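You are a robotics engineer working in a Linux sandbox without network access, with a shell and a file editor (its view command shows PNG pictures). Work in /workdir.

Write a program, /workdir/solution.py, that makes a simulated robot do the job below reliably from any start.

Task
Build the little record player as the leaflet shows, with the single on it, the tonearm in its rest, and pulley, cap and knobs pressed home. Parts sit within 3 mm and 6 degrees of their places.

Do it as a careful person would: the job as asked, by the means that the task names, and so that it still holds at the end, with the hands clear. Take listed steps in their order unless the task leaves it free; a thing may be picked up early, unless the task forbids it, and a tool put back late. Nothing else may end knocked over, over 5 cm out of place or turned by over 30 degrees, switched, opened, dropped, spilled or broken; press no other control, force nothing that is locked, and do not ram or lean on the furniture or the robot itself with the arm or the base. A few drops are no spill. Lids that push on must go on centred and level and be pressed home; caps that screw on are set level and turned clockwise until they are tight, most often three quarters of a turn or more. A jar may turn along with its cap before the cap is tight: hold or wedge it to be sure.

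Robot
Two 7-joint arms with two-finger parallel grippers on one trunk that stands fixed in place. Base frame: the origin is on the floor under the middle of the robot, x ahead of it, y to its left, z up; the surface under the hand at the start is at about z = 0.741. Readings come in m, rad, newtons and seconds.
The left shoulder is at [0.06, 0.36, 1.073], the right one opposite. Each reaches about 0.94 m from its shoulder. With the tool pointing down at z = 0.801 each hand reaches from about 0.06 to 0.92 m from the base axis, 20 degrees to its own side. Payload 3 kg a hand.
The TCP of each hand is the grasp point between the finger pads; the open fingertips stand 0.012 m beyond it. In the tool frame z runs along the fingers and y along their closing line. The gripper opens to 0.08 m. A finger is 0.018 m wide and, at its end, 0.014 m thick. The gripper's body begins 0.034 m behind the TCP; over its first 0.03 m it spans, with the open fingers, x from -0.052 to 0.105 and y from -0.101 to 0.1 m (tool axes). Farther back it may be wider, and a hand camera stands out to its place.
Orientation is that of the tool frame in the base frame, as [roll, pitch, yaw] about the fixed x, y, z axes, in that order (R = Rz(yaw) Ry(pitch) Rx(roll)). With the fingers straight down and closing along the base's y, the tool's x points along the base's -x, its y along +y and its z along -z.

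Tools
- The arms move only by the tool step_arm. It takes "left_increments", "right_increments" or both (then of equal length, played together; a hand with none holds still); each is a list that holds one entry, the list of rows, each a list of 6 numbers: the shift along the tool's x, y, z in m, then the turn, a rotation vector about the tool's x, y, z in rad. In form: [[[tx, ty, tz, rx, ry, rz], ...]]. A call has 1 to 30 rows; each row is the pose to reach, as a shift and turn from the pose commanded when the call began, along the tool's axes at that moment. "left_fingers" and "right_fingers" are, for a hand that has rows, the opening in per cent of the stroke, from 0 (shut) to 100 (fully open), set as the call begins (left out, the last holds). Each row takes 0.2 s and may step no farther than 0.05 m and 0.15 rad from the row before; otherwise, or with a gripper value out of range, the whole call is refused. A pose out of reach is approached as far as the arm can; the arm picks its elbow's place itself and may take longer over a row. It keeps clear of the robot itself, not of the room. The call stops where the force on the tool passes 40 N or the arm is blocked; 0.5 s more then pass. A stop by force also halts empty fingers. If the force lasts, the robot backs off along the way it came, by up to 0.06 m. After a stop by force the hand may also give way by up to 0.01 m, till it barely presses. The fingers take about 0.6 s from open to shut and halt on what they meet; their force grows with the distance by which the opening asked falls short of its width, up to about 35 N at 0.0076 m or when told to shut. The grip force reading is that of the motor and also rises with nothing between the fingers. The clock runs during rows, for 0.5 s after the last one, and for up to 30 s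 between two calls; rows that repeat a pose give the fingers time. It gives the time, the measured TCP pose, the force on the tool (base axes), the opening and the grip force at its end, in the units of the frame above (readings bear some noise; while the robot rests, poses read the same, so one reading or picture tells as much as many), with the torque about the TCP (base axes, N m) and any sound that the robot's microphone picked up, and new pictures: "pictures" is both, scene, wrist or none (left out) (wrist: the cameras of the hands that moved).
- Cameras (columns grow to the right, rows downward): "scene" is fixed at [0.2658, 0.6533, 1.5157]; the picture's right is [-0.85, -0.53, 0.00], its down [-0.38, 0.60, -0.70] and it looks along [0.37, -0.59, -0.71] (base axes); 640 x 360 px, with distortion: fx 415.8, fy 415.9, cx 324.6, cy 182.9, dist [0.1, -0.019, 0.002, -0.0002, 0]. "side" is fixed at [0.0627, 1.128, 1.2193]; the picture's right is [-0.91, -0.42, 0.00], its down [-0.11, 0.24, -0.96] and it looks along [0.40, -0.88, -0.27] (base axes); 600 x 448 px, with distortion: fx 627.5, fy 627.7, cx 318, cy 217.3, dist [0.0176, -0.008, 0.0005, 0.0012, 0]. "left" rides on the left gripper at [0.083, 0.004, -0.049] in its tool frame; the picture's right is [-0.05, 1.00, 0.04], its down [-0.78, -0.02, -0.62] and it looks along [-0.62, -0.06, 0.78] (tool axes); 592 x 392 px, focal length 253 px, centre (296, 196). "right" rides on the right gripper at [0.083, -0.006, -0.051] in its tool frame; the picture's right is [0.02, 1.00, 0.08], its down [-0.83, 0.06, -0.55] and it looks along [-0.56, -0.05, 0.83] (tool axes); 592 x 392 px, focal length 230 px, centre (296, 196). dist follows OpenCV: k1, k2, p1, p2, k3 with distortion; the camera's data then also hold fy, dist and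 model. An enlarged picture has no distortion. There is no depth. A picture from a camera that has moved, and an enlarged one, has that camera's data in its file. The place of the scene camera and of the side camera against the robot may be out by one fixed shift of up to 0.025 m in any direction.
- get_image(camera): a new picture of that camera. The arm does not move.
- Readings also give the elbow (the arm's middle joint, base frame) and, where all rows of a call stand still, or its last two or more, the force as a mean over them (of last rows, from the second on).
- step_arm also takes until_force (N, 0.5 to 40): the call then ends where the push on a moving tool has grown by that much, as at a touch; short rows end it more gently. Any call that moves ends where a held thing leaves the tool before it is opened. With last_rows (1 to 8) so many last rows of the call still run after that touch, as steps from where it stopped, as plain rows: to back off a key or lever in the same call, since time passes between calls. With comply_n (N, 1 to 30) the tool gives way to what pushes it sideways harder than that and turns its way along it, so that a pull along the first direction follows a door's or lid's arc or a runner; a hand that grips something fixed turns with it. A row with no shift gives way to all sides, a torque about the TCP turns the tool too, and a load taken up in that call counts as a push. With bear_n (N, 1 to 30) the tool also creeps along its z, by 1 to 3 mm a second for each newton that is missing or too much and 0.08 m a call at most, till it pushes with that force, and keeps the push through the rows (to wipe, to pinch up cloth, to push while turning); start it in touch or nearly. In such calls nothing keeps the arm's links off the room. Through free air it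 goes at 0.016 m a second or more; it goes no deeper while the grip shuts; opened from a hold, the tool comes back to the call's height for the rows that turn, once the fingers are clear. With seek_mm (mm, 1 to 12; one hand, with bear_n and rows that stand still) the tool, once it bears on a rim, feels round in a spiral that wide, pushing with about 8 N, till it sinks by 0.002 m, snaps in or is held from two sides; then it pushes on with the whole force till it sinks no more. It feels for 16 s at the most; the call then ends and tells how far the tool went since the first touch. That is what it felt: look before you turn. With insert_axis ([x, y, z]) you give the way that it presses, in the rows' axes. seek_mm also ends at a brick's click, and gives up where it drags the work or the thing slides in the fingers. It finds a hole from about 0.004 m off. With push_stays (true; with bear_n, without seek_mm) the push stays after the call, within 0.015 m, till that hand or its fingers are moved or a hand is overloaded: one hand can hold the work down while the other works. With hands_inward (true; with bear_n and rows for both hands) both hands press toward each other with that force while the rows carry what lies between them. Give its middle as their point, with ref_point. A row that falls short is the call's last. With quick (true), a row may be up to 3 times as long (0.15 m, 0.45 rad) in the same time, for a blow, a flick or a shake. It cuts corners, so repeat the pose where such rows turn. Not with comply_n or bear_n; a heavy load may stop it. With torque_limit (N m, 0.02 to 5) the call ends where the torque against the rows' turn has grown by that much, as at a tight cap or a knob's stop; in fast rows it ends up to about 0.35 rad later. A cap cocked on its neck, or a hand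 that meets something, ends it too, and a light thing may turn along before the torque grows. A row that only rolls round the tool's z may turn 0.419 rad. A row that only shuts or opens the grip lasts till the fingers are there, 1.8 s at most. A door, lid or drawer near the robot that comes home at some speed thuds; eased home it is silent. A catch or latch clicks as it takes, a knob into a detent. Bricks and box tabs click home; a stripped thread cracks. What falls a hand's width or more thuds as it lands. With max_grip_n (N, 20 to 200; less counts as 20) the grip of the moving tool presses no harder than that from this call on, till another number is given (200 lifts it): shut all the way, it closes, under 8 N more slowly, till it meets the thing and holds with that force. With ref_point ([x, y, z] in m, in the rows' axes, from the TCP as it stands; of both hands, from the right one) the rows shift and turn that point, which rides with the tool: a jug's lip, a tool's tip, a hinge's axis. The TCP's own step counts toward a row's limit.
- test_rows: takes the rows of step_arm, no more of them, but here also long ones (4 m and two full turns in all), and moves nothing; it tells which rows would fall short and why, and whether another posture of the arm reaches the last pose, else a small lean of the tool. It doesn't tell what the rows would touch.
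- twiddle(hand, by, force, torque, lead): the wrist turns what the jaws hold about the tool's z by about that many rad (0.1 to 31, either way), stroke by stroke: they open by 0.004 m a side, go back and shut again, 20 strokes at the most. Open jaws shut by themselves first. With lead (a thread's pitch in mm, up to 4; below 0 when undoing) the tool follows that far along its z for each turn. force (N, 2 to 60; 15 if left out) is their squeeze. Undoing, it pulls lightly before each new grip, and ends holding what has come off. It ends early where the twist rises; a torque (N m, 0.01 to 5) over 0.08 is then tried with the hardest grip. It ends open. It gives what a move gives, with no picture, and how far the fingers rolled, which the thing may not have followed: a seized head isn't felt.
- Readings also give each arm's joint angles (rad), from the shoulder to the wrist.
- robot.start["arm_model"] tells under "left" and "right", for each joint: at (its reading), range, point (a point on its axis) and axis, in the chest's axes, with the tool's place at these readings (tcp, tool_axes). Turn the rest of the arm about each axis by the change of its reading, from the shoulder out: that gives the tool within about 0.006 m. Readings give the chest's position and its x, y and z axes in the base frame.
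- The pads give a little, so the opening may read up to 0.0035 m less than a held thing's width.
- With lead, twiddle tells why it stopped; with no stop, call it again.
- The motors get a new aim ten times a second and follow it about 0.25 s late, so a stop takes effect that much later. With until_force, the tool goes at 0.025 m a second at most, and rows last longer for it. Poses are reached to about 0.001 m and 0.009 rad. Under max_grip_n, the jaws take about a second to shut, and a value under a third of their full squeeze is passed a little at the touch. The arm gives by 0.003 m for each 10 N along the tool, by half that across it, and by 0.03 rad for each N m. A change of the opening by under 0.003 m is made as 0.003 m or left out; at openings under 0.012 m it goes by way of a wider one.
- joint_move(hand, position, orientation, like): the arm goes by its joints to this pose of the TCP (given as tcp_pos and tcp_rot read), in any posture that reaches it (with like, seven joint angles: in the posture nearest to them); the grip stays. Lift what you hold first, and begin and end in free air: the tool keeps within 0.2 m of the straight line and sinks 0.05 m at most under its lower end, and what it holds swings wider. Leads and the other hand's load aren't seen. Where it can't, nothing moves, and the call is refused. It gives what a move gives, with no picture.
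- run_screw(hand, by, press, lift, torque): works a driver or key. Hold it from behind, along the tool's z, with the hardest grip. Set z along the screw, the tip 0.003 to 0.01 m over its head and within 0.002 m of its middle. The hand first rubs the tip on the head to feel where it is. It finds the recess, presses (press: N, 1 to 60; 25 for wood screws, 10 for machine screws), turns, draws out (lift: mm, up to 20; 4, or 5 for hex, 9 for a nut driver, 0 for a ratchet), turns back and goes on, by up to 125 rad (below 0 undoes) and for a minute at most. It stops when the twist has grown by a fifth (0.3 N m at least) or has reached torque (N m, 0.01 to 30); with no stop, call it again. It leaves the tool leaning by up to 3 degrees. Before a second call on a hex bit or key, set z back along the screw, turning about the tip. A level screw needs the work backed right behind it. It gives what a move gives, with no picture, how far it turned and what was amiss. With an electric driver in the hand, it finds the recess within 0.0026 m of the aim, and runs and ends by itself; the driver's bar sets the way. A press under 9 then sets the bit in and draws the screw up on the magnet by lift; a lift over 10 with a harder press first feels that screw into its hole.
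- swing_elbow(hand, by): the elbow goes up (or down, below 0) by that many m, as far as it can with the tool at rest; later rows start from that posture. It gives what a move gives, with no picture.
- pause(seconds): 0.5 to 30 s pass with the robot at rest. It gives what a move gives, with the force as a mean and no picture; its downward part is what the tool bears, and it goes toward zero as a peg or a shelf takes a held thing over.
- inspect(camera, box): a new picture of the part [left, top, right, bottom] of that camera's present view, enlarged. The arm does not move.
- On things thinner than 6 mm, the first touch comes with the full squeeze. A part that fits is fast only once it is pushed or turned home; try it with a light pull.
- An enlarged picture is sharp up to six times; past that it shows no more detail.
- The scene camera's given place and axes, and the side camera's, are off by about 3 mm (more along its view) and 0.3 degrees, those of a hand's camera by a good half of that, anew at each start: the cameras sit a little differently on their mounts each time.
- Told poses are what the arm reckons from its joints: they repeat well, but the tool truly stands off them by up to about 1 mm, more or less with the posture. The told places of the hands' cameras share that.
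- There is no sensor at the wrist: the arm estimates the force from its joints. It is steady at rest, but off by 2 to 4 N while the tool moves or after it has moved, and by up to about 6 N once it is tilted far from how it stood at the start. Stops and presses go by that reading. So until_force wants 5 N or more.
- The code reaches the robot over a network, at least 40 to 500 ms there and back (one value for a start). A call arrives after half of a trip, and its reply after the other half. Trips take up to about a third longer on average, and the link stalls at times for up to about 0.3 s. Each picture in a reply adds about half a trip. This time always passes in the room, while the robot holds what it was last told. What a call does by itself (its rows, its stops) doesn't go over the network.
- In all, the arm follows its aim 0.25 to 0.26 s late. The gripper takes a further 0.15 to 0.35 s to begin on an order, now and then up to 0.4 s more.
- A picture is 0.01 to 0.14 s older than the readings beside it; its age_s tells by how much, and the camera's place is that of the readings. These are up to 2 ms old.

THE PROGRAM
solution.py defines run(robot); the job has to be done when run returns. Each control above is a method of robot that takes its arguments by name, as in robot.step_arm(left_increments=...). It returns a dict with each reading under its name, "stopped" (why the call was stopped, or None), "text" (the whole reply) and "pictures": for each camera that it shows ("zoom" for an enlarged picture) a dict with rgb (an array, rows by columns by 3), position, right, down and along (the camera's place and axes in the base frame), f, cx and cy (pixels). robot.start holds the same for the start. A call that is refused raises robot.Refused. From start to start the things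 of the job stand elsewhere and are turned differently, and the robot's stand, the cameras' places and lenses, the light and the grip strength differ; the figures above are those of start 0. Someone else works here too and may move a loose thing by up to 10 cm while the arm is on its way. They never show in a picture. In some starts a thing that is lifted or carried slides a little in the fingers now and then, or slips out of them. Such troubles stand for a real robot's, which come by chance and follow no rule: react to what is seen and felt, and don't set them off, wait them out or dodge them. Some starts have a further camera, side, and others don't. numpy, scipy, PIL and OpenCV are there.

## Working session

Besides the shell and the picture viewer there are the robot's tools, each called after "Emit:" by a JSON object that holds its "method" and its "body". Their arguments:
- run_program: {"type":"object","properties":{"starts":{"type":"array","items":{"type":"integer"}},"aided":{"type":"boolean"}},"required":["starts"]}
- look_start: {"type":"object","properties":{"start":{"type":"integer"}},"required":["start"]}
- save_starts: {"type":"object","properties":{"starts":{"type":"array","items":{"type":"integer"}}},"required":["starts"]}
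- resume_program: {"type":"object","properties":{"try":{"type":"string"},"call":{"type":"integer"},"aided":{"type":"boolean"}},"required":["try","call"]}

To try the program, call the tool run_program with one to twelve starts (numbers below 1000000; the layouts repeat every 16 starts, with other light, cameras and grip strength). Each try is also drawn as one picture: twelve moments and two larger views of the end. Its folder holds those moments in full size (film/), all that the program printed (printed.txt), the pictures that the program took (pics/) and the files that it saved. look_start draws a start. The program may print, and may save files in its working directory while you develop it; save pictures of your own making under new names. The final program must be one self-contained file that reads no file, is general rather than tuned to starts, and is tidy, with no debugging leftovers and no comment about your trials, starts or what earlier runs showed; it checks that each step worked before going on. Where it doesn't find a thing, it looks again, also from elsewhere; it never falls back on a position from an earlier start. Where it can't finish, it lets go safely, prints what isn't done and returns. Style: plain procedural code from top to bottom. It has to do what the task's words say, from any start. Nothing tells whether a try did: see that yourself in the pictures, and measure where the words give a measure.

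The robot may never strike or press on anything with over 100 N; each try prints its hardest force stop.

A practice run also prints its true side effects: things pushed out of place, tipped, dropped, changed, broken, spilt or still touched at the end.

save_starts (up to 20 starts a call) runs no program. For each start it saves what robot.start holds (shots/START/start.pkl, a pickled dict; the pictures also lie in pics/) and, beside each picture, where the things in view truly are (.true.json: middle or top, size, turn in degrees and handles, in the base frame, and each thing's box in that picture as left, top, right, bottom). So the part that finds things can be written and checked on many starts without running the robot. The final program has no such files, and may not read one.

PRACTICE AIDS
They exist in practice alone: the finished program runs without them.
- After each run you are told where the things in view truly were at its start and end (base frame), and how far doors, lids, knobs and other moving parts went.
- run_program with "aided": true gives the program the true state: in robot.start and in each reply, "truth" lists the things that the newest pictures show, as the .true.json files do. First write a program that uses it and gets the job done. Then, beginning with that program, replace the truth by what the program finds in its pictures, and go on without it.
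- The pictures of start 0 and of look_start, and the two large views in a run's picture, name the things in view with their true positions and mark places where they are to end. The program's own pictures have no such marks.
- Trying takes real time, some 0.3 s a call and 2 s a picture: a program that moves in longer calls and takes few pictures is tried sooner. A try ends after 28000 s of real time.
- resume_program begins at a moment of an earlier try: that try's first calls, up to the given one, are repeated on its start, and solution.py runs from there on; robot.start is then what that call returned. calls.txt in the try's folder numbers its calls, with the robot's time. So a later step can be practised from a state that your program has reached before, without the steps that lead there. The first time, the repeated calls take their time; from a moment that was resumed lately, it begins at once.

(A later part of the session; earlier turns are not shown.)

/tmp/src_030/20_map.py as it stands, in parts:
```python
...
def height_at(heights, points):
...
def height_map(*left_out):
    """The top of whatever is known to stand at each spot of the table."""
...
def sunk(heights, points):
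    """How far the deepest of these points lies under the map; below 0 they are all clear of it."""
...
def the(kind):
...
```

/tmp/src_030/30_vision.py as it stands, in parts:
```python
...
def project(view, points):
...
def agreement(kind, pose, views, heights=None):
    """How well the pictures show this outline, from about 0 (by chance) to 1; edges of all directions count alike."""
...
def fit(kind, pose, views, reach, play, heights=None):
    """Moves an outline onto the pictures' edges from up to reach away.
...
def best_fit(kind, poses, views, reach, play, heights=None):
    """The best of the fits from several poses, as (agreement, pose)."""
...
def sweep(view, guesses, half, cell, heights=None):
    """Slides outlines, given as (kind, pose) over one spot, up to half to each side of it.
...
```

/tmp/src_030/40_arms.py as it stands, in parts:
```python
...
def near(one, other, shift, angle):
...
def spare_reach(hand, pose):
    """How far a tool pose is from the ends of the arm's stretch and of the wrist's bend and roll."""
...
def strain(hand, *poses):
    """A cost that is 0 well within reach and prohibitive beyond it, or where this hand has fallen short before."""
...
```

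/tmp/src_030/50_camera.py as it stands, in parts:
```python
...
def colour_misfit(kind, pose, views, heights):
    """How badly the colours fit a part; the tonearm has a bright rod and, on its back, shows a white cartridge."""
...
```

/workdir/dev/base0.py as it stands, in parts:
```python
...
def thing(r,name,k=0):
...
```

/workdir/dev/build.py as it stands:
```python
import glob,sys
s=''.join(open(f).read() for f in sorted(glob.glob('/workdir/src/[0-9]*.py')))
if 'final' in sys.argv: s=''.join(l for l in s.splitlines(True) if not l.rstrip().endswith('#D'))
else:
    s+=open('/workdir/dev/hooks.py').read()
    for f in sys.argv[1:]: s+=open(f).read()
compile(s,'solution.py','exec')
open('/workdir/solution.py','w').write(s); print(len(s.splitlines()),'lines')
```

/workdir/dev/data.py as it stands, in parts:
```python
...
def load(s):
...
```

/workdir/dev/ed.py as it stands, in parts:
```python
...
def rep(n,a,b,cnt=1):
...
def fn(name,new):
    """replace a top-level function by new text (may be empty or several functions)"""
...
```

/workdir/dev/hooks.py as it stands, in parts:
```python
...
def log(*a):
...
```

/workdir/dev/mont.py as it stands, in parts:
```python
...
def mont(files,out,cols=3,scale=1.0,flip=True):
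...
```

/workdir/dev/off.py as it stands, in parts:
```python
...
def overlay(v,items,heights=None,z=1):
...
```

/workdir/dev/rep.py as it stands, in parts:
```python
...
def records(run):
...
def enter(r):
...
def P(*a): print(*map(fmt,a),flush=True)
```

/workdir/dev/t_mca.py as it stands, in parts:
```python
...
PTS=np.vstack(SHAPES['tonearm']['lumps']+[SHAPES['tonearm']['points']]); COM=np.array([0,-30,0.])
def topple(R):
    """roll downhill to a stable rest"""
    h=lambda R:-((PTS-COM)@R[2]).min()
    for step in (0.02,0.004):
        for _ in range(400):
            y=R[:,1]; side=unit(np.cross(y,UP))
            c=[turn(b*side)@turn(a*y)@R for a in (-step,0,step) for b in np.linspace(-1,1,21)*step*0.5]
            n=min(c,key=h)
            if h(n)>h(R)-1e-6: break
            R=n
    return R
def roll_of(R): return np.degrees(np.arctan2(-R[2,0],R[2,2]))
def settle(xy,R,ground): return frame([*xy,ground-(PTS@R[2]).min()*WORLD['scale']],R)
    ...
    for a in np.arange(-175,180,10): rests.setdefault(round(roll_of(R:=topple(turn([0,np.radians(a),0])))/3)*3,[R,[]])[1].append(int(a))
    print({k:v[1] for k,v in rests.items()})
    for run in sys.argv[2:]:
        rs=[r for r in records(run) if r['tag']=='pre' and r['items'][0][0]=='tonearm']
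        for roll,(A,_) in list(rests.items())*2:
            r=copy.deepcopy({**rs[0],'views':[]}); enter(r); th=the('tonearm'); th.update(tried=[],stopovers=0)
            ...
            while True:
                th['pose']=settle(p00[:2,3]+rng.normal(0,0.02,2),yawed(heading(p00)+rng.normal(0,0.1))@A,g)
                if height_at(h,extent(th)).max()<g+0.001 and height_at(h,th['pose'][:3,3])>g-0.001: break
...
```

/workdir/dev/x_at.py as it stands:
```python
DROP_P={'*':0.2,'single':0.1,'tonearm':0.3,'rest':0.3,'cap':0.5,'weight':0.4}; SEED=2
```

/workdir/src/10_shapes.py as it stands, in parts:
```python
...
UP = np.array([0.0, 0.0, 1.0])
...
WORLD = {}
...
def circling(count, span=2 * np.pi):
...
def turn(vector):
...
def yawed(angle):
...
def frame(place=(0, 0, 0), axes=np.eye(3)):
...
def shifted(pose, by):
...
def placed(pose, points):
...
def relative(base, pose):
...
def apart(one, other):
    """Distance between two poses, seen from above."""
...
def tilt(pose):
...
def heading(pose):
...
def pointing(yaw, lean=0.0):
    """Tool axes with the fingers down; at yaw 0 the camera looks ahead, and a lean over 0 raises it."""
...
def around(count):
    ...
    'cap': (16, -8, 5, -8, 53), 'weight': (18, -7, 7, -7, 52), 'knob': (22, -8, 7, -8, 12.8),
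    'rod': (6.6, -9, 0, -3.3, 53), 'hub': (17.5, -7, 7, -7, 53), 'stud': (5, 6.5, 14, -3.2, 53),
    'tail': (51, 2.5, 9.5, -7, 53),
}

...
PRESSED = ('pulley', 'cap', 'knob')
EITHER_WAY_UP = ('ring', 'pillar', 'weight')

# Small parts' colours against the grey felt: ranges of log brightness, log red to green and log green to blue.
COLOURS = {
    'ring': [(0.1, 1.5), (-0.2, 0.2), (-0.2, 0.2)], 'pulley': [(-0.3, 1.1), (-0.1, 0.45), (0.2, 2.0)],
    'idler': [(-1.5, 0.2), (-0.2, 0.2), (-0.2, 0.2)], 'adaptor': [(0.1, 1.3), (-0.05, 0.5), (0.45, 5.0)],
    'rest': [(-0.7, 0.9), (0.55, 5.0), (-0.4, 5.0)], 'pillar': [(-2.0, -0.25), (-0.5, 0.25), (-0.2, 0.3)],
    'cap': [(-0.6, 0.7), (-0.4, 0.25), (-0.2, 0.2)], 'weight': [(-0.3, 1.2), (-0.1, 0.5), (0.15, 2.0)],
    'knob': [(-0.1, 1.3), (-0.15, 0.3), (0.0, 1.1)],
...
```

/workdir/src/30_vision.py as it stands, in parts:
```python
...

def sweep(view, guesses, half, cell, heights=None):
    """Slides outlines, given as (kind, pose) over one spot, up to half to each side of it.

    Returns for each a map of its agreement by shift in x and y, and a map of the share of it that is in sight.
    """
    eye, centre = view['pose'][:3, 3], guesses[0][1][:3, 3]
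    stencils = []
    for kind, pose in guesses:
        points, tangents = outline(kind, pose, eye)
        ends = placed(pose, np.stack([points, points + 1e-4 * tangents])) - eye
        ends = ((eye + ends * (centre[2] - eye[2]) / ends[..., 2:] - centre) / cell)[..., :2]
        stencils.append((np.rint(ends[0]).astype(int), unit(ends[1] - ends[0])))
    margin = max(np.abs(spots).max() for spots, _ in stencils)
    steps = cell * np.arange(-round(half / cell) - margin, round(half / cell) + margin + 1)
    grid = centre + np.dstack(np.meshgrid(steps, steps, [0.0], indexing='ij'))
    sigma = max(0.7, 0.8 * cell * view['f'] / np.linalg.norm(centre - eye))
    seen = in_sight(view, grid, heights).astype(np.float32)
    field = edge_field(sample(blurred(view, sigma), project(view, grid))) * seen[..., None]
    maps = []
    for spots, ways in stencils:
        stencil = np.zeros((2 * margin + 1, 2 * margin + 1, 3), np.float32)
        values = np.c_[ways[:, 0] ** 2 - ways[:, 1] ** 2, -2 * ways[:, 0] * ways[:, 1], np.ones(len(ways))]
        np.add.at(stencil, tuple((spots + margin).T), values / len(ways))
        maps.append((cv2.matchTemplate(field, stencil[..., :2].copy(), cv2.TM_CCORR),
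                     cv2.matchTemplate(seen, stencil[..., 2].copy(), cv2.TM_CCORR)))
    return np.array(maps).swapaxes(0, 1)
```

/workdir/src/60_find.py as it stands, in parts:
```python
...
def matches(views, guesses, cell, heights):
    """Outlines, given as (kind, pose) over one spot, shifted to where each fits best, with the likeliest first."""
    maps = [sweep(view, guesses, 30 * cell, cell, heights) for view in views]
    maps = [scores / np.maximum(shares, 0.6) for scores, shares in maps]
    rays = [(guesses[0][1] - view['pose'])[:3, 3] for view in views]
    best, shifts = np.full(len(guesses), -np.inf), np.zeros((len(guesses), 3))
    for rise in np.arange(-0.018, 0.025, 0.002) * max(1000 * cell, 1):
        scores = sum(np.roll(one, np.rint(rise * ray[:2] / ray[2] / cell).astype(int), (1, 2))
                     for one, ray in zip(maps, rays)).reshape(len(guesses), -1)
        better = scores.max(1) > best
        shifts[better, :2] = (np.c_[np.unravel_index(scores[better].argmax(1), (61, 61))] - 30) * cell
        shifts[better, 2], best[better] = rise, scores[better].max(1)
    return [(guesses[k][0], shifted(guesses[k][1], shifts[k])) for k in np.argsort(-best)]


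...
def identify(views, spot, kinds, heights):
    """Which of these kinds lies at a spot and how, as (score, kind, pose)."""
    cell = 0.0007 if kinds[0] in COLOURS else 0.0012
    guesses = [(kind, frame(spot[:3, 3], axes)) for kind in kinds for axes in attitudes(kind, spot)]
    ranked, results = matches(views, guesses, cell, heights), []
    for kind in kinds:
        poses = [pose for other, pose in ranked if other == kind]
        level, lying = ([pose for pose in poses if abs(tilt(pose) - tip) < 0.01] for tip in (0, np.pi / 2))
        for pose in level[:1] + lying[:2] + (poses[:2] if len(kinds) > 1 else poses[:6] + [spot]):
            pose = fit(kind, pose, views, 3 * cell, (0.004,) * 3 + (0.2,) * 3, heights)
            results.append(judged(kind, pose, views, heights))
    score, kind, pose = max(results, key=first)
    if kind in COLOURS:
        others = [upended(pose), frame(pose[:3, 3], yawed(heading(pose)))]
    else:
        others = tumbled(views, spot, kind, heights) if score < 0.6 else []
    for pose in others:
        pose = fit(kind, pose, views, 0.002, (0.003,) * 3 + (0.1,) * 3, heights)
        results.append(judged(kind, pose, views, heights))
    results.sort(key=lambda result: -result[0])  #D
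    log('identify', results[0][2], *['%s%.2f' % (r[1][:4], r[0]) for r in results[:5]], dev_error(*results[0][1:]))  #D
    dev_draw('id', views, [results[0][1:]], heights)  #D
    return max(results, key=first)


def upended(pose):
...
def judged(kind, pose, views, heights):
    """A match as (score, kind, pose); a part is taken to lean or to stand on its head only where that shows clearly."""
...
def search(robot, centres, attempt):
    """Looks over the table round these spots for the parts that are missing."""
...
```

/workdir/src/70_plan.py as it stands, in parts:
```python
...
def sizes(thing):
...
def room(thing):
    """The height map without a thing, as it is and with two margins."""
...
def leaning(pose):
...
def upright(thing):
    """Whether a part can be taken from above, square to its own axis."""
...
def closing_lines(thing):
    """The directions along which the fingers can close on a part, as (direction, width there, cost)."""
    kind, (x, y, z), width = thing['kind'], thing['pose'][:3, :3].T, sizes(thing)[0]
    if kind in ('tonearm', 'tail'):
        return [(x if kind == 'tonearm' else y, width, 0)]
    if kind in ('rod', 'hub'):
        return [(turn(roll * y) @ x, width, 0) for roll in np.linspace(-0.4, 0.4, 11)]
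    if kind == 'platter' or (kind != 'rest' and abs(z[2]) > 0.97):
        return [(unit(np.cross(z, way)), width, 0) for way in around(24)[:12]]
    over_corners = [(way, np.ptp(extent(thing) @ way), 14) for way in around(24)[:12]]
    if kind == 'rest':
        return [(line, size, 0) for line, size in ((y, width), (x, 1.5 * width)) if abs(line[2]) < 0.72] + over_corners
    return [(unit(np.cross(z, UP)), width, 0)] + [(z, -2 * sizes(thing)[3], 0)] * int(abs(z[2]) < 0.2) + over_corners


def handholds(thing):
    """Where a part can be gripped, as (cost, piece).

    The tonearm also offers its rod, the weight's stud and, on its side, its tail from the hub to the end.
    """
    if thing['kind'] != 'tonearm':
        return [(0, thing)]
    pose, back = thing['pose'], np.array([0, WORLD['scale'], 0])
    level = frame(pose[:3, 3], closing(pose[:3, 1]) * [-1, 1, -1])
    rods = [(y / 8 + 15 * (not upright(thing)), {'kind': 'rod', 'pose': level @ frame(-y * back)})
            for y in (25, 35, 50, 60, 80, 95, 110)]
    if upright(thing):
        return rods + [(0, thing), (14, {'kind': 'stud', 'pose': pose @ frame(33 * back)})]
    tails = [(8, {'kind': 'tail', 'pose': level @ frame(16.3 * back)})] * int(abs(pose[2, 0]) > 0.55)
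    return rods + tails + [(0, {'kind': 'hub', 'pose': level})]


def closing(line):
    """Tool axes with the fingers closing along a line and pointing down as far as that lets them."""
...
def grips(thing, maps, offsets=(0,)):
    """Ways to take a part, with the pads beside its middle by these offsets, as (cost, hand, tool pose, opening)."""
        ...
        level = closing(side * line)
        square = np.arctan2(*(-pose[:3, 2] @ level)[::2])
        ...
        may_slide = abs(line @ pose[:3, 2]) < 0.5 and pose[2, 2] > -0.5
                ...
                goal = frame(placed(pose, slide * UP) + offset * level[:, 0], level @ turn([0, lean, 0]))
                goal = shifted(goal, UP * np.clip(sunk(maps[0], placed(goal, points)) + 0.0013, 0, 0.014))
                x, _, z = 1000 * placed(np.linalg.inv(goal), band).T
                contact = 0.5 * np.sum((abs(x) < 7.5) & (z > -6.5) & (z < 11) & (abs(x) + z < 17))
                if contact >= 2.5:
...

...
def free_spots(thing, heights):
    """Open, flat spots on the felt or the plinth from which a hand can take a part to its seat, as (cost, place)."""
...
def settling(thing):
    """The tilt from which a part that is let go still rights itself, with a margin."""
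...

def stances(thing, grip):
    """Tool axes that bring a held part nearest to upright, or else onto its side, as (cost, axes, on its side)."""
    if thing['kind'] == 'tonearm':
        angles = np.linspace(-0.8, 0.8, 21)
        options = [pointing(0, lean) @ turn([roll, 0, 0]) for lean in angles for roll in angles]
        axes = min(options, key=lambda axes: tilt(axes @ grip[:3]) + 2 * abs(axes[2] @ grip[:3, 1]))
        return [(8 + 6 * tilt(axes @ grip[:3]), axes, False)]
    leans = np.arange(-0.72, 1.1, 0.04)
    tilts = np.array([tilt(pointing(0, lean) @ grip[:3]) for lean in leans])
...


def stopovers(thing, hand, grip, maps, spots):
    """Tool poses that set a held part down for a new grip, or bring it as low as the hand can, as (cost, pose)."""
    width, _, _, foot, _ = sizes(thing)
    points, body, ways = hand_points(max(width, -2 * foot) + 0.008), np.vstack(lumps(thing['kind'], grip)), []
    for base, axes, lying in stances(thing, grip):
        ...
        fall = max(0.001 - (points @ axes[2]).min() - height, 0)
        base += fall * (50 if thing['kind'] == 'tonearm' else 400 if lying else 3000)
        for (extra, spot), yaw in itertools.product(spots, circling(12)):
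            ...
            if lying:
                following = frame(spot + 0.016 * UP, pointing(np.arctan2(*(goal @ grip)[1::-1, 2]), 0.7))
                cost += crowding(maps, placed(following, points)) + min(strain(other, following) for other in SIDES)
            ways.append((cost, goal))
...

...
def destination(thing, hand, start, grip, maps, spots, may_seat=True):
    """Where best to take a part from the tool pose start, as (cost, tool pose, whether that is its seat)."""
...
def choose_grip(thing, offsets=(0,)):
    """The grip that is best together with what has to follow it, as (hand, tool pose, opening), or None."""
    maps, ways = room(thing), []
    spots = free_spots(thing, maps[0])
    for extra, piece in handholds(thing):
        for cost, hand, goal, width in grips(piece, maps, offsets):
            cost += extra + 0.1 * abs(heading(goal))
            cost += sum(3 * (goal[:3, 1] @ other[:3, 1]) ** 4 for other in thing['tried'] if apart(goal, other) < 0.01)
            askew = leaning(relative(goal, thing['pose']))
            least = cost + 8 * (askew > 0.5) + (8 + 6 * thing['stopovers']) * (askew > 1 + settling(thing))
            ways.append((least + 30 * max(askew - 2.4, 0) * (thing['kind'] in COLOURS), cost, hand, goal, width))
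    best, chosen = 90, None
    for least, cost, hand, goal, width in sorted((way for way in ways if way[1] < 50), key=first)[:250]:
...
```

```bash
cd /workdir/dev && cat > e3.py <<'E'
from ed import *
rep('10',"""'stud': (5, 6.5, 14, -3.2, 53),
    'tail': (51, 2.5, 9.5, -7, 53),
""","""'stud': (5, 7.3, 14, -3.2, 53),
    'cartridge': (19.5, 3.8, 9, 0, 53),
""")
rep('10',"""EITHER_WAY_UP = ('ring', 'pillar', 'weight')
""","""EITHER_WAY_UP = ('ring', 'pillar', 'weight')
STUBS = ('stud', 'cartridge')
""")
rep('70',"""    if kind in ('tonearm', 'tail'):
        return [(x if kind == 'tonearm' else y, width, 0)]
""","""    if kind in ('tonearm', 'cartridge') or (kind == 'stud' and z[2] <= 0.97):
        return [(x if kind == 'tonearm' else y, width, 0)]
""")
fn('handholds','''
def handholds(thing):
    """Where a part can be gripped, as (cost, piece).

    The tonearm also offers its rod, and the stud and the cartridge, by which the wrist can roll it upright.
    """
    if thing['kind'] != 'tonearm':
        return [(0, thing)]
    pose, back = thing['pose'], np.array([0, WORLD['scale'], 0])
    level = frame(pose[:3, 3], closing(pose[:3, 1]) * [-1, 1, -1])
    rods = [(y / 8 + 5 * (not upright(thing)), {'kind': 'rod', 'pose': level @ frame(-y * back)})
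            for y in (25, 35, 50, 60, 80, 95, 110)]
    stubs = [(14 * upright(thing), {'kind': 'stud', 'pose': pose @ frame(33 * back)}),
             (5, {'kind': 'cartridge', 'pose': upended(pose @ frame(-143.25 * back))})]
    hub = thing if upright(thing) else {'kind': 'hub', 'pose': level}
    return [(0, hub)] + rods + [(cost, stub) for cost, stub in stubs if stub['pose'][2, 2] > -0.3]
''')
rep('70',"""    if upright(thing):
        slides = np.unique""","""    if thing['kind'] in STUBS:
        slides = [high + 0.005]
    elif upright(thing):
        slides = np.unique""")
rep('70',"""                goal = shifted(goal, UP * np.clip(sunk(maps[0], placed(goal, points)) + 0.0013, 0, 0.014))
""","""                if thing['kind'] in STUBS:
                    tips = placed(relative(pose, goal), points[points[:, 2] > 0])
                    goal = shifted(goal, (low - tips[:, 2].min()) * pose[:3, 2])
                goal = shifted(goal, UP * np.clip(sunk(maps[0], placed(goal, points)) + 0.0013, 0, 0.014))
""")
rep('70',"""        angles = np.linspace(-0.8, 0.8, 21)
        options = [pointing(0, lean) @ turn([roll, 0, 0]) for lean in angles for roll in angles]
        axes = min(options, key=lambda axes: tilt(axes @ grip[:3]) + 2 * abs(axes[2] @ grip[:3, 1]))
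        return [(8 + 6 * tilt(axes @ grip[:3]), axes, False)]
""","""        return [tonearm_stance(thing, grip, limit) for limit in (0.45, 0.6, 0.9)]
""")
rep('70',"def stances(thing, grip):",'''def tonearm_stance(thing, grip, limit):
    """The tool axes within this lean that hold the tonearm level and nearest to upright, or else on its side."""
    options = [pointing(0, lean) @ turn([roll, 0, 0]) for lean in np.linspace(-limit, limit, 19)
               for roll in np.linspace(-0.4, 0.4, 11)]
    tilts, slopes = np.transpose([(tilt(axes @ grip[:3]), abs(axes[2] @ grip[:3, 1])) for axes in options])
    lying = tilts[np.argmin(tilts + 2 * slopes)] > settling(thing)
    misses = abs(tilts - np.pi / 2 * lying) + 2 * slopes
    return 8 + (8 + 6 * thing['stopovers']) * lying + (6 + 14 * lying) * misses.min(), options[misses.argmin()], lying


def stances(thing, grip):''')
rep('70',"(50 if thing['kind'] == 'tonearm' else 400 if lying else 3000)","(400 if lying else 3000)")
E
python e3.py && python - <<'E'
s=open('t_mca.py').read()
a=s.index('def topple'); b=s.index('def roll_of')
s=s[:a]+'''def topple(R):
    r=roll_of(R); r=0 if abs(r)<40 else 90*np.sign(r) if abs(r)<125 else 180
    A=turn([0,np.radians(r),0]); h=lambda R:-((PTS-COM)@R[2]).min()
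    return yawed(np.arctan2(-R[0,1],R[1,1]))@min((turn([t,0,0])@A for t in np.linspace(-.2,.2,81)),key=h)
'''+s[b:]
s=s.replace("list(rests.items())*2","list(rests.items())*3").replace("    print({k:v[1] for k,v in rests.items()})\n","").replace("rng.normal(0,0.02,2)","rng.normal([0.02,0],0.015)")
open('t_mca.py','w').write(s)
E
(timeout 400 python t_mca.py 1 031_start114 032_start138 > /tmp/a1.txt 2>&1 &) ; timeout 400 python t_mca.py 2 028_start80 032_start135 > /tmp/a2.txt 2>&1; sleep 20; cat /tmp/a1.txt /tmp/a2.txt | cut -c10- | paste -sd'|'
```

```text
114 180 [28 -126] [y-133]111>90 [y-0]90>90 [y0]90>90 [y0]90>90 [y0]90>90 [y0]90>90  213s|114 -90 [77.7 -160] [y0]-90>-90 [y31]-11>-0 [y-0]! 79s|114 0 [72.2 -127] [y31]! 9s|114 90 [65.4 -118] [y30]11>-0 [y-0]! 15s|80 180 [31.4 -125] [y-135]111>90 [y-0]90>90 [y-0]90>90 [y-0]90>90 [y-0]90>90 [y-0]90>90  216s|80 -90 [13 -124] [y-135]-91>-90 [y31]-11>-0 [y-0]! 44s|80 0 [43.8 -152] [y31]! 3s|80 90 [16.1 -115] [y31]11>-0 [y0]! 10s
```

```bash
cd /workdir/dev && cat > t_bada.py <<'E'
from t_mca import *
r,p0=pickle.load(open('/tmp/bada1.pkl','rb'))[0]
enter(r); th=the('tonearm'); th.update(pose=p0,tried=[],stopovers=0); h=height_map(th)
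t=time.time(); w=choose_grip(th); P(time.time()-t)
maps=room(th); spots=free_spots(th,maps[0]); gr=relative(w[1],th['pose']); t=time.time(); c,goal,seated=destination(th,w[0],w[1],gr,maps,spots); P(time.time()-t,c,[round(s[0],1) for s in spots])
p=goal@gr; th['stopovers']+=1; th['pose']=settle(p[:2,3],topple(p[:3,:3]),float(height_at(h,p[:3,3]))); P(p,th['pose'],th['pose'][:3,2])
spots=free_spots(th,maps[0])
for e,pc in handholds(th):
    ws=sorted(grips(pc,maps),key=first)
    for w in ws[:1]+([max([w for w in ws if w[0]<50] or ws,key=lambda w:leaning(w[2]))] if pc['kind']=='stud' and ws else []): P(pc['kind'],len(ws),e,*w,destination(th,w[1],w[2],relative(w[2],th['pose']),maps,spots)[0])
E
python t_bada.py
```

```text
6.764
0.1691 29.92 [np.float64(4.7), np.float64(5.8), np.float64(6.8), np.float64(7.3), np.float64(7.6), np.float64(8.1), np.float64(8.5), np.float64(8.9)]
<648.7 275.1 761.4 y-120.0 t111.2> <648.7 275.1 759.0 y-120.0 t90.0> [-0.5 -0.87 0]
hub 2032 0 2.809 left <649.0 274.9 766.0 y-30.0 t174.6> 0.0302 26.18
rod 928 8.125 4.158 left <628.9 286.5 765.4 y-30.0 t176.8> 0.0201 26.18
rod 928 9.375 4.158 left <620.9 291.1 765.9 y-30.0 t176.8> 0.0201 26.18
rod 1016 11.25 4.158 left <608.9 298.1 766.7 y-30.0 t176.8> 0.0201 26.18
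rod 1024 12.5 4.158 left <600.9 302.7 767.2 y-30.0 t176.8> 0.0201 26.18
rod 1032 15 4.238 left <584.8 311.9 768.2 y-30.0 t174.6> 0.0201 26.18
rod 1032 16.88 4.238 left <572.8 318.9 769.0 y-30.0 t174.6> 0.0201 26.18
rod 1032 18.75 4.238 left <560.8 325.8 769.8 y-30.0 t174.6> 0.0201 26.18
stud 100 0 4.824 left <667.3 246.2 762.9 y-120.0 t176.8> 0.0186 26.18
stud 100 0 5.394 left <669.7 250.4 763.5 y60.0 t134.1> 0.0186 26.18
cartridge 92 5 5.363 left <539.4 351.0 766.3 y-120.0 t161.4> 0.0321 28.42
```

```bash
cd /workdir/dev && cat > e4.py <<'E'
from ed import *
rep('70',"points[points[:, 2] > 0])","points[points[:, 2] > -0.015])")
rep('70',"""            askew = leaning(relative(goal, thing['pose']))
            least = cost + 8 * (askew > 0.5) + (8 + 6 * thing['stopovers']) * (askew > 1 + settling(thing))
""","""            askew = leaning(relative(goal, thing['pose']))
            lying = askew > 1 + settling(thing) or abs(goal[:3, 1] @ thing['pose'][:3, 2]) > 0.75
            least = cost + detour * (askew > 0.5) + (8 + 6 * thing['stopovers']) * lying
""")
rep('70',"""    spots = free_spots(thing, maps[0])
    for extra""","""    spots = free_spots(thing, maps[0])
    detour = 8 + min(map(first, spots), default=0)
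    for extra""")
E
python e4.py; (timeout 420 python t_mca.py 1 031_start114 032_start138 > /tmp/a1.txt 2>&1 &) ; timeout 420 python t_mca.py 2 028_start80 032_start135 > /tmp/a2.txt 2>&1; sleep 20; cat /tmp/a1.txt /tmp/a2.txt | cut -c10- | sed -E 's/\[[-0-9.]+ (-[0-9]+)\]/\1/; s/\[y-?0\]!/!/' | paste -sd'|'
```

```text
114 180 -126 [y-133]111>90 [y0]90>90 [y-0]90>90 [y-0]90>90 [y-0]90>90 [y-0]90>90  27s|114 -90 -160 [y0]-90>-90 [y31]-11>-0 ! 17s|114 0 -127 [y31]! 9s|114 90 -118 [y30]11>-0 ! 12s|114 180 -121 [y-133]111>90 [y-0]90>90 [y-0]90>90 [y-0]90>90 [y-0]90>90 [y-0]90>90  22s|114 -90 -120 [y-133]-91>-90 [y31]-11>-0 ! 11s|114 0 -118 [y31]0>-0 ! 10s|114 90 -118 [y-133]90>90 [y-0]90>90 [y-0]90>90 [y-0]90>90 [y-0]90>90 [y-0]90>90  20s|114 180 -122 [y-133]111>90 [y-0]90>90 [y-0]90>90 [y-0]90>90 [y-0]90>90 [y-0]90>90  24s|114 -90 -126 [y-133]-91>-90 [y31]-11>-0 ! 11s|114 0 -123 [y31]0>-0 ! 5s|114 90 -114 [y30]11>-0 ! 12s|138 180 -120 [y-134]111>90 [y0]90>90 [y-0]90>90 [y-0]90>90 [y-0]90>90 [y-0]90>90  21s|138 -90 -128 X 2s|138 0 -121 [y31]-0>-0 ! 5s|138 90 -120 [y31]20>-0 ! 8s|138 180 -118 [y-134]111>90 [y-0]90>90 [y-0]90>90 [y-0]90>90 [y-0]90>90 [y-0]90>90  21s|138 -90 -136 [y0]-90>-90 [y31]-11>-0 ! 12s|138 0 -121 [y31]-0>-0 ! 5s|138 90 -129 [y31]11>-0 ! 7s|138 180 -120 [y-134]111>90 [y0]90>90 [y-0]90>90 [y-0]90>90 [y-0]90>90 [y-0]90>90  23s|138 -90 -158 [y-0]-90>-90 [y31]-11>-0 ! 15s|138 0 -159 [y31]! 9s|138 90 -122 [y31]16>-0 ! 8s|80 180 -125 [y-135]111>90 [y0]90>90 [y-0]90>90 [y-0]90>90 [y-0]90>90 [y-0]90>90  17s|80 -90 -124 [y-135]-91>-90 [y31]-11>-0 ! 9s|80 0 -152 [y31]! 3s|80 90 -115 [y31]11>-0 ! 9s|80 180 -126 [y-135]111>90 [y0]90>90 [y-0]90>90 [y-0]90>90 [y-0]90>90 [y-0]90>90  20s|80 -90 -123 [y-135]-91>-90 [y31]-25>-0 ! 8s|80 0 -118 [y31]-0>-0 ! 6s|80 90 -129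 X 2s|80 180 -126 [y-135]111>90 [y0]90>90 [y-0]90>90 [y-0]90>90 [y-0]90>90 [y-0]90>90  19s|80 -90 -122 [y-135]-91>-90 [y31]-25>-0 ! 8s|80 0 -124 [y31]! 8s|80 90 -140 [y31]11>-0 ! 9s|135 180 -126 X 2s|135 -90 -125 X 2s|135 0 -121 [y31]! 2s|135 90 -114 [y-88]90>90 [y30]11>-0 ! 33s|135 180 -122 X 2s|135 -90 -135 [y31]-90>-90 [y31]-24>-0 ! 21s|135 0 -122 [y31]! 8s|135 90 -118 X 2s|135 180 -143 [y-0]134>180 [y-0]-139>180 [y0]-139>180 X 214s
```

```bash
cd /workdir/dev && cat >> t_bada.py <<'E'
pc=[p for e,p in handholds(th) if p['kind']=='stud'][0]
for w in grips(pc,maps):
    if w[1]=='left' and -w[2][:3,2]@th['pose'][:3,2]>0.45:
        g=relative(w[2],th['pose']); P('S',w[0],w[2],strain('left',w[2]),spare_reach('left',w[2]),destination(th,w[1],w[2],g,maps,spots)[0])
E
python t_bada.py | grep "^S" | awk 'NR%2' 
```

```text
(no output)
```

```bash
cd /workdir/dev && cat > e5.py <<'E'
from ed import *
rep('70',"""                following = frame(spot + 0.016 * UP, pointing(np.arctan2(*(goal @ grip)[1::-1, 2]), 0.7))
""","""                place, lean = (placed(goal @ grip, [0, 0.03, 0.02]), 0.8) if long else (spot, 0.7)
                following = frame([*place[:2], spot[2] + 0.016], pointing(np.arctan2(*(goal @ grip)[1::-1, 2]), lean))
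""")
rep('70',"""    width, _, _, foot, _ = sizes(thing)
    points, body""","""    (width, _, _, foot, _), long = sizes(thing), thing['kind'] == 'tonearm'
    points, body""")
rep('70',"30 * max(askew - 2.4, 0) * (thing['kind'] in COLOURS),","30 * max(askew - 2.4, 0),")
E
python e5.py; (timeout 420 python t_mca.py 1 031_start114 032_start135 > /tmp/a1.txt 2>&1 &)
cat > mk_arm.py <<'E'
"""recorded looks at a fallen tonearm, with its true pose"""
from t_mca import *
import re,glob
out=[]
for f in sorted(glob.glob('/workdir/runs/*/log.txt')):
    run=f.split('/')[-2]
    if int(run[:3])<25: continue
    R=None
    for l in open(f):
        q=re.search(r'#(\d+) .*identify <.*> tone(\S+) .*TRUEERR \[(\S+) (\S+) (\S+)\] tilt (\d+)',l)
        if not q: continue
        call,s,*e,tl=map(float,q.groups())
        if tl<20 and s>0.6 and np.abs(e).max()<4: continue
        R=R or [r for r in records(run) if r['tag']=='id' and r['items'][0][0]=='tonearm']
        r=[r for r in R if r['call']==call][0]; views=enter(r); mid=np.array([5,-56.2,3])*WORLD['scale']
        c=placed(r['items'][0][1],mid)-np.array(e)/1000
        if max(np.abs(project(v,c)-v['centre']).max() for v in views)>170: continue
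        th=[t for t in WORLD['things'] if t['kind']=='tonearm']
        if not th: continue
        h=height_map(th[0],the('board')); sp=th[0]['pose']
        ps=[frame(c-A@mid,A) for a in np.r_[heading(sp)+np.linspace(-.3,.3,25),heading(r['items'][0][1])] for sg in (1,-1) for tip in (-.06,0,.06) for A in [yawed(a)@turn([tip,0,0])@turn([0,sg*np.radians(tl),0])]]
        ps=sorted(ps,key=lambda p:-agreement('tonearm',p,views,h))[:6]
        sc,p=best_fit('tonearm',ps,views,0.004,(0.003,)*3+(0.05,)*3,h)
        out.append((run,call,r,sp,p,sc,s,np.abs(e).max()))
pickle.dump(out,open('/tmp/arm.pkl','wb'))
print(len(out)); print(np.histogram([o[5] for o in out],[0,.3,.4,.5,.55,.6,1])[0],'misfit',np.round(np.percentile([colour_misfit('tonearm',o[4],enter(o[2]),None) for o in out],[50,75,90,100]),2))
E
timeout 500 python mk_arm.py; cat /tmp/a1.txt | cut -c10- | sed -E 's/\[[-0-9.]+ (-[0-9]+)\]/\1/; s/\[y-?0\]!/!/' | grep -v '!' | paste -sd'|'; grep -c '!' /tmp/a1.txt
```

```text
50
[ 6  0  3  5 13 23] misfit [0.   0.05 0.19 1.39]

7
```

```bash
cd /workdir/dev && cat > t_arm2.py <<'E'
from t_mca import *
D=[o for o in pickle.load(open('/tmp/arm.pkl','rb')) if o[5]>0.45]
ok=0; t=time.time(); bad=[]
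for run,call,r,sp,p,sc,s,e in D:
    views=enter(r); h=height_map(the('tonearm'),the('board'))
    s2,_,q=identify(views,sp,['tonearm'],h); good=near(p,q,0.003,0.2); ok+=good
    if not good: bad.append('%s#%d true %.2f/%.2f got %.2f d%.0f r%.0f off%.0f'%(run[-3:],call,sc,judged('tonearm',p,views,h)[0],s2,1000*apart(p,q),roll_of(q[:3,:3])-roll_of(p[:3,:3]),1000*apart(p,sp)))
print(ok,len(D),'%.1f s each'%((time.time()-t)/len(D))); print('|'.join(bad))
E
timeout 560 python t_arm2.py; cat /tmp/a1.txt | cut -c10- | sed -E 's/\[[-0-9.]+ (-[0-9]+)\]/\1/; s/\[y-?0\]!/!/' | grep -v '!' | paste -sd'|'; grep -c '!' /tmp/a1.txt
```

```text
135 180 -119 X 2s|135 180 -157 [y-0]134>180 [y0]134>180 [y0]134>180 [y0]134>180 X 240s
16
```

```bash
cd /workdir/dev && pkill -f t_mca; python - <<'E'
s=open('t_arm2.py').read()
s=s.replace("if o[5]>0.45]","if o[5]>0.45 and (o[7]>3 or o[6]<o[5]-0.04)][int(sys.argv[1])::2]").replace("if not good: bad.append(","good=good and s2>judged('tonearm',p,views,h)[0]-0.04\n    if not good: bad.append(")
open('t_arm2.py','w').write(s)
E
export OMP_NUM_THREADS=1 OPENBLAS_NUM_THREADS=1; (timeout 500 python t_arm2.py 0 > /tmp/b0.txt 2>&1 &); timeout 500 python t_arm2.py 1 > /tmp/b1.txt 2>&1; sleep 25; cat /tmp/b0.txt /tmp/b1.txt
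```

```text
12 18 15.1 s each
t39#887 true 0.60/0.48 got 0.21 d1 r143 off1|132#459 true 0.65/0.65 got 0.28 d0 r90 off16|132#500 true 0.72/0.72 got 0.20 d1 r95 off16|135#491 true 0.53/0.44 got -0.21 d194 r181 off7|135#544 true 0.56/0.54 got 0.34 d135 r-16 off15|138#596 true 0.65/0.64 got 0.28 d1 r92 off3|138#637 true 0.53/0.53 got 0.40 d1 r-1 off4
12 18 15.2 s each
t37#563 true 0.57/0.56 got -0.37 d81 r7 off28|t39#892 true 0.61/0.49 got 0.31 d1 r146 off1|132#495 true 0.52/0.51 got 0.46 d1 r-1 off18|135#486 true 0.69/0.69 got -0.09 d41 r91 off7|138#600 true 0.59/0.59 got 0.31 d2 r92 off3|138#677 true 0.63/0.58 got 0.28 d1 r90 off16|138#704 true 0.55/0.52 got 0.12 d38 r17 off22
```

```bash
cd /workdir/dev && cat > e6.py <<'E'
from ed import *
fn('tumbled','''
def tumbled(views, spot, kind, heights):
    """The likeliest poses of a large part that may have fallen: its axis is sought, its turn, and its axis again."""
    middle = frame([0, -0.06 * (kind == 'tonearm'), 0])
    if kind == 'tonearm':
        axes = [(-0.03, a, (tip, 0, 0)) for a in np.linspace(-0.6, 0.6, 41) for tip in np.linspace(-0.5, 0.5, 13)]
        axes += [(-0.03, a, (0, roll, 0)) for a in np.linspace(-0.6, 0.6, 41) for roll in circling(4)[1:]]
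        turns = [(0, a, (0, roll, 0)) for a in circling(2) for roll in circling(16)]
        finer = [(0, a, (tip, 0, 0)) for a in np.linspace(-0.1, 0.1, 13) for tip in np.linspace(-0.18, 0.18, 13)]
    else:
        tips = np.vstack([0.11 * k * around(1 + 5 * k) for k in range(6)])
        axes = [(rise, 0, tip) for rise in (0, -0.026, -0.013, 0.013, 0.026) for tip in tips]
        turns = [(0, a, (0, 0, 0)) for a in circling(30, 2 * np.pi / 3)]
        finer = [(0, 0, tip / 4) for tip in tips]
    results = [(-9, kind, frame(placed(spot, middle[:3, 3]), yawed(heading(spot))) @ np.linalg.inv(middle))]
    for changes, cell in ((axes, 0.0025), (turns, 0.0018), (finer, 0.0012), (turns, 0.0012)):
        guesses = [(kind, results[0][2] @ middle @ frame(rise * UP, yawed(a) @ turn(tip)) @ np.linalg.inv(middle))
                   for rise, a, tip in changes]
        ranked = [pose for _, pose in matches(views, guesses, cell, None)]
        best_by_attitude = {tuple(np.rint(relative(spot, pose)[:3, :3]).ravel()): pose for pose in ranked[:7:-1]}
        for pose in ranked[:8] + list(best_by_attitude.values()):
            pose = fit(kind, pose, views, 0.005, (0.006,) * 3 + (0.1,) * 3, heights)
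            results.append(judged(kind, pose, views, heights))
        results.sort(key=first, reverse=True)
    return [pose for _, _, pose in results[:2]]
''')
E
python e6.py; export OMP_NUM_THREADS=1 OPENBLAS_NUM_THREADS=1; (timeout 540 python t_arm2.py 0 > /tmp/b0.txt 2>&1 &); timeout 540 python t_arm2.py 1 > /tmp/b1.txt 2>&1; sleep 25; cat /tmp/b0.txt /tmp/b1.txt
```

```text
12 18 18.9 s each
t39#957 true 0.64/0.54 got 0.51 d0 r177 off0|132#459 true 0.65/0.65 got 0.28 d0 r90 off16|132#500 true 0.72/0.72 got 0.43 d157 r159 off16|135#491 true 0.53/0.44 got -0.05 d84 r178 off7|138#596 true 0.65/0.64 got 0.39 d50 r7 off3|138#681 true 0.56/0.50 got 0.26 d0 r95 off15
12 18 18.7 s each
t37#563 true 0.57/0.56 got -0.25 d141 r163 off28|t39#993 true 0.71/0.42 got 0.60 d0 r178 off25|132#495 true 0.52/0.51 got 0.45 d1 r0 off18|138#600 true 0.59/0.59 got 0.31 d2 r92 off3|138#677 true 0.63/0.58 got 0.28 d1 r90 off16|138#742 true 0.50/0.49 got 0.49 d1 r-1 off11
```

```bash
cd /workdir/dev && cat > t_arm3.py <<'E'
from t_mca import *
D=[o for o in pickle.load(open('/tmp/arm.pkl','rb')) if (o[0][-3:],o[1]) in (('132',459),('138',596),('135',491))]
ims=[]
for run,call,r,sp,p,sc,s,e in D:
    views=enter(r); h=height_map(the('tonearm'),the('board')); P(run,call,'true',p,'spot',sp)
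    ims+=[overlay(views[0],[('tonearm',p)],h)]
    for hh in (None,h):
      for dz in (0,-0.02):
        q=matches(views,[('tonearm',shifted(p,[0.004,0.006,dz]))],0.0018,hh)[0][1]; P('   ',hh is None,dz,(q-p)[:3,3]*1000)
mont(ims,'/tmp/m.png',3,0.62,False)
E
python t_arm3.py
```

```text
032_start132 459 true <547.9 -71.7 765.9 y173.3 t90.0> spot <546.6 -55.3 766.4 y173.2 t90.1>
    True 0 [0.4 -1.2 0]
    True -0.02 [-6.8 -42.6 1.6]
    False 0 [0.4 -1.2 0]
    False -0.02 [-1.4 -1.2 5.2]
032_start135 491 true <493.0 28.8 749.9 y166.2 t89.1> spot <485.7 28.9 768.2 y177.1 t9.4>
    True 0 [0.4 0.6 3.6]
    True -0.02 [0.4 2.4 1.6]
    False 0 [0.4 0.6 3.6]
    False -0.02 [0.4 0.6 1.6]
032_start138 596 true <408.6 -186.6 759.9 y165.6 t90.7> spot <408.9 -183.1 759.8 y167.5 t90.2>
    True 0 [9.4 58.2 39.6]
    True -0.02 [-10.4 -39 1.6]
    False 0 [-1.4 -4.8 0]
    False -0.02 [0.4 0.6 1.6]
```

View /tmp/m.png

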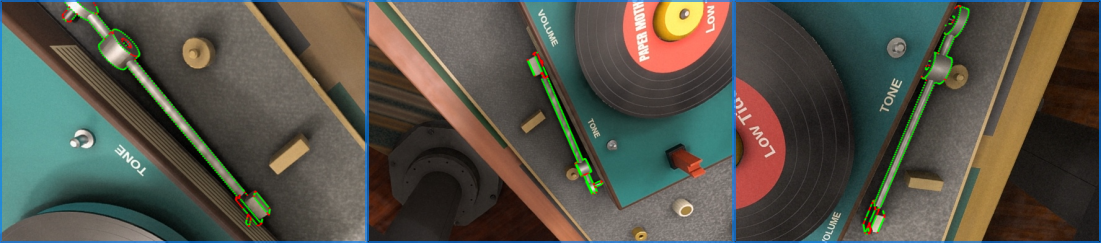

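```bash
cd /workdir/dev && cat > e7.py <<'E'
from ed import *
rep('30',"def sweep(view, guesses, half, cell, heights=None):","def sweep(view, guesses, half, cell, heights=None, balanced=False):")
rep('30',"""of it that is in sight.
    \"\"\"
""","""of it that is in sight.
    If balanced, edges of all directions count alike.
    \"\"\"
""")
rep('30',"""        np.add.at(stencil, tuple((spots + margin).T), values / len(ways))
""","""        weights = 1.1 - balanced * values[:, :2] @ values[:, :2].mean(0)
        np.add.at(stencil, tuple((spots + margin).T), values * weights[:, None] / weights.sum())
""")
rep('60',"maps = [sweep(view, guesses, 30 * cell, cell, heights) for view in views]","maps = [sweep(view, guesses, 30 * cell, cell, heights, guesses[0][0] == 'tonearm') for view in views]")
E
python e7.py; export OMP_NUM_THREADS=1 OPENBLAS_NUM_THREADS=1; (timeout 540 python t_arm2.py 0 > /tmp/b0.txt 2>&1 &); timeout 540 python t_arm2.py 1 > /tmp/b1.txt 2>&1; sleep 25; cat /tmp/b0.txt /tmp/b1.txt
```

```text
14 18 20.4 s each
t39#1030 true 0.64/0.55 got 0.52 d0 r-179 off2|132#500 true 0.72/0.72 got 0.54 d35 r-23 off16|138#596 true 0.65/0.64 got 0.28 d1 r92 off3|138#681 true 0.56/0.50 got 0.26 d0 r95 off15
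15 18 20.5 s each
t39#845 true 0.65/0.56 got 0.53 d0 r-181 off4|t39#993 true 0.71/0.42 got 0.27 d141 r259 off25|t85#572 true 0.66/0.54 got -0.02 d169 r-40 off34|132#495 true 0.52/0.51 got 0.47 d1 r-1 off18
```

```bash
cd /workdir/dev && python - <<'E'
from ed import *
rep('60',"matches(views, guesses, cell, None)]","matches(views, guesses, cell, None if changes is axes else heights)]")
E
export OMP_NUM_THREADS=1 OPENBLAS_NUM_THREADS=1; (timeout 540 python t_arm2.py 0 > /tmp/b0.txt 2>&1 &); timeout 540 python t_arm2.py 1 > /tmp/b1.txt 2>&1; sleep 25; cat /tmp/b0.txt /tmp/b1.txt
```

```text
14 18 20.2 s each
t39#1030 true 0.64/0.55 got 0.52 d0 r-179 off2|132#500 true 0.72/0.72 got 0.22 d1 r88 off16|138#596 true 0.65/0.64 got 0.28 d1 r92 off3|138#681 true 0.56/0.50 got 0.26 d0 r95 off15
15 18 20.2 s each
t39#845 true 0.65/0.56 got 0.53 d0 r-181 off4|t39#993 true 0.71/0.42 got 0.27 d141 r259 off25|t85#572 true 0.66/0.54 got -0.24 d20 r-147 off34|132#495 true 0.52/0.51 got 0.47 d1 r-1 off18
```

```bash
cd /workdir/dev && cat > t_bada.py <<'E'
from t_mca import *
r,p0=pickle.load(open('/tmp/bada1.pkl','rb'))[1]
enter(r); th=the('tonearm'); th.update(pose=p0,tried=[],stopovers=0); h=height_map(th)
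maps=room(th)
for it in range(2):
    spots=free_spots(th,maps[0]); P(th['pose'],[round(float(s[0]),1) for s in spots])
    for e,pc in handholds(th):
        if pc['kind']=='rod': continue
        ws=sorted(grips(pc,maps),key=first)
        for w in ws[:1]+[w for w in ws if pc['kind']=='cartridge' and leaning(w[2])>0.5][:2]:
            g=relative(w[2],th['pose']); d=destination(th,w[1],w[2],g,maps,spots); P(pc['kind'],len(ws),*w[:3],d[0],d[1]@g,[round(float(s[0])) for s in stances(th,g)])
            if pc['kind']=='hub': p=d[1]@g
    th['pose']=settle(p[:2,3],topple(p[:3,:3]),float(height_at(h,p[:3,3])))
E
python t_bada.py
```

```text
<445.0 1.7 753.0 y174.1 t176.3> [5.8, 7.8, 7.9, 8.0, 8.7, 8.9, 9.5, 9.8]
hub 1248 2.703 right <445.0 2.2 760.0 y84.1 t175.1> 50.22 <532.3 -237.8 757.8 y153.3 t157.3> [40, 40, 41]
cartridge 30 8.708 left <458.7 135.0 760.7 y-5.9 t170.6> 74.08 <607.6 389.3 752.1 y150.0 t137.0> [35, 32, 26]
cartridge 30 10.1 right <458.7 135.0 761.2 y174.1 t145.4> 41.79 <532.3 -237.8 787.3 y150.0 t94.1> [26, 23, 17]
cartridge 30 112.8 left <458.7 135.0 761.2 y174.1 t145.4> 35.25 <511.9 273.8 753.9 y180.0 t111.2> [26, 23, 17]
<532.3 -237.8 753.0 y153.3 t176.3> [6.2, 7.4, 7.7, 8.5, 9.0, 9.4, 9.9, 10.2]
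hub 1984 2.663 right <532.5 -237.4 760.0 y63.3 t176.3> 49.28 <532.3 -237.8 757.3 y150.0 t157.1> [39, 39, 39]
```

```bash
cd /workdir/dev && python - <<'E'
from ed import *
rep('60',"matches(views, guesses, cell, None if changes is axes else heights)]","matches(views, guesses, cell, None if changes is axes else heights)]")
rep('60',"def tumbled(views, spot, kind, heights):","def tumbled(views, spot, results, heights):")
rep('60',"""    middle = frame([0, -0.06 * (kind == 'tonearm'), 0])
""","""    kind, results = results[0][1], list(results)
    middle = frame([0, -0.06 * (kind == 'tonearm'), 0])
""")
rep('60',"    results = [(-9, kind, frame(placed(spot, middle[:3, 3]), yawed(heading(spot))) @ np.linalg.inv(middle))]\n","    start = frame(placed(spot, middle[:3, 3]), yawed(heading(spot)))\n")
rep('60',"[(kind, results[0][2] @ middle @ frame(rise","[(kind, start @ frame(rise")
rep('60',"""        results.sort(key=first, reverse=True)
    return [pose""","""        results.sort(key=first, reverse=True)
        start = results[0][2] @ middle
    return [pose""")
rep('60',"tumbled(views, spot, kind, heights) if","tumbled(views, spot, results, heights) if")
rep('70',"(6 + 14 * lying)","(6 + 20 * lying)")
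rep('70',"(5, {'kind': 'cartridge'","(2, {'kind': 'cartridge'")
E
export OMP_NUM_THREADS=1 OPENBLAS_NUM_THREADS=1; (timeout 540 python t_arm2.py 0 > /tmp/b0.txt 2>&1 &); timeout 540 python t_arm2.py 1 > /tmp/b1.txt 2>&1; sleep 25; cat /tmp/b0.txt /tmp/b1.txt; cd ..; echo "DROP_P={'*':0.0,'tonearm':0.0,'cap':0.4,'weight':0.3}; SEED=2" > dev/x_at.py; python dev/build.py dev/x_at.py dev/x_drop.py dev/x_wall.py
```

```text
18 18 20.2 s each

15 18 20.3 s each
t39#993 true 0.71/0.42 got 0.27 d141 r259 off25|t41#657 true 0.61/0.57 got 0.30 d123 r156 off57|t85#572 true 0.66/0.54 got 0.25 d32 r-241 off34|132#495 true 0.52/0.51 got 0.47 d1 r-1 off18
1950 lines
```

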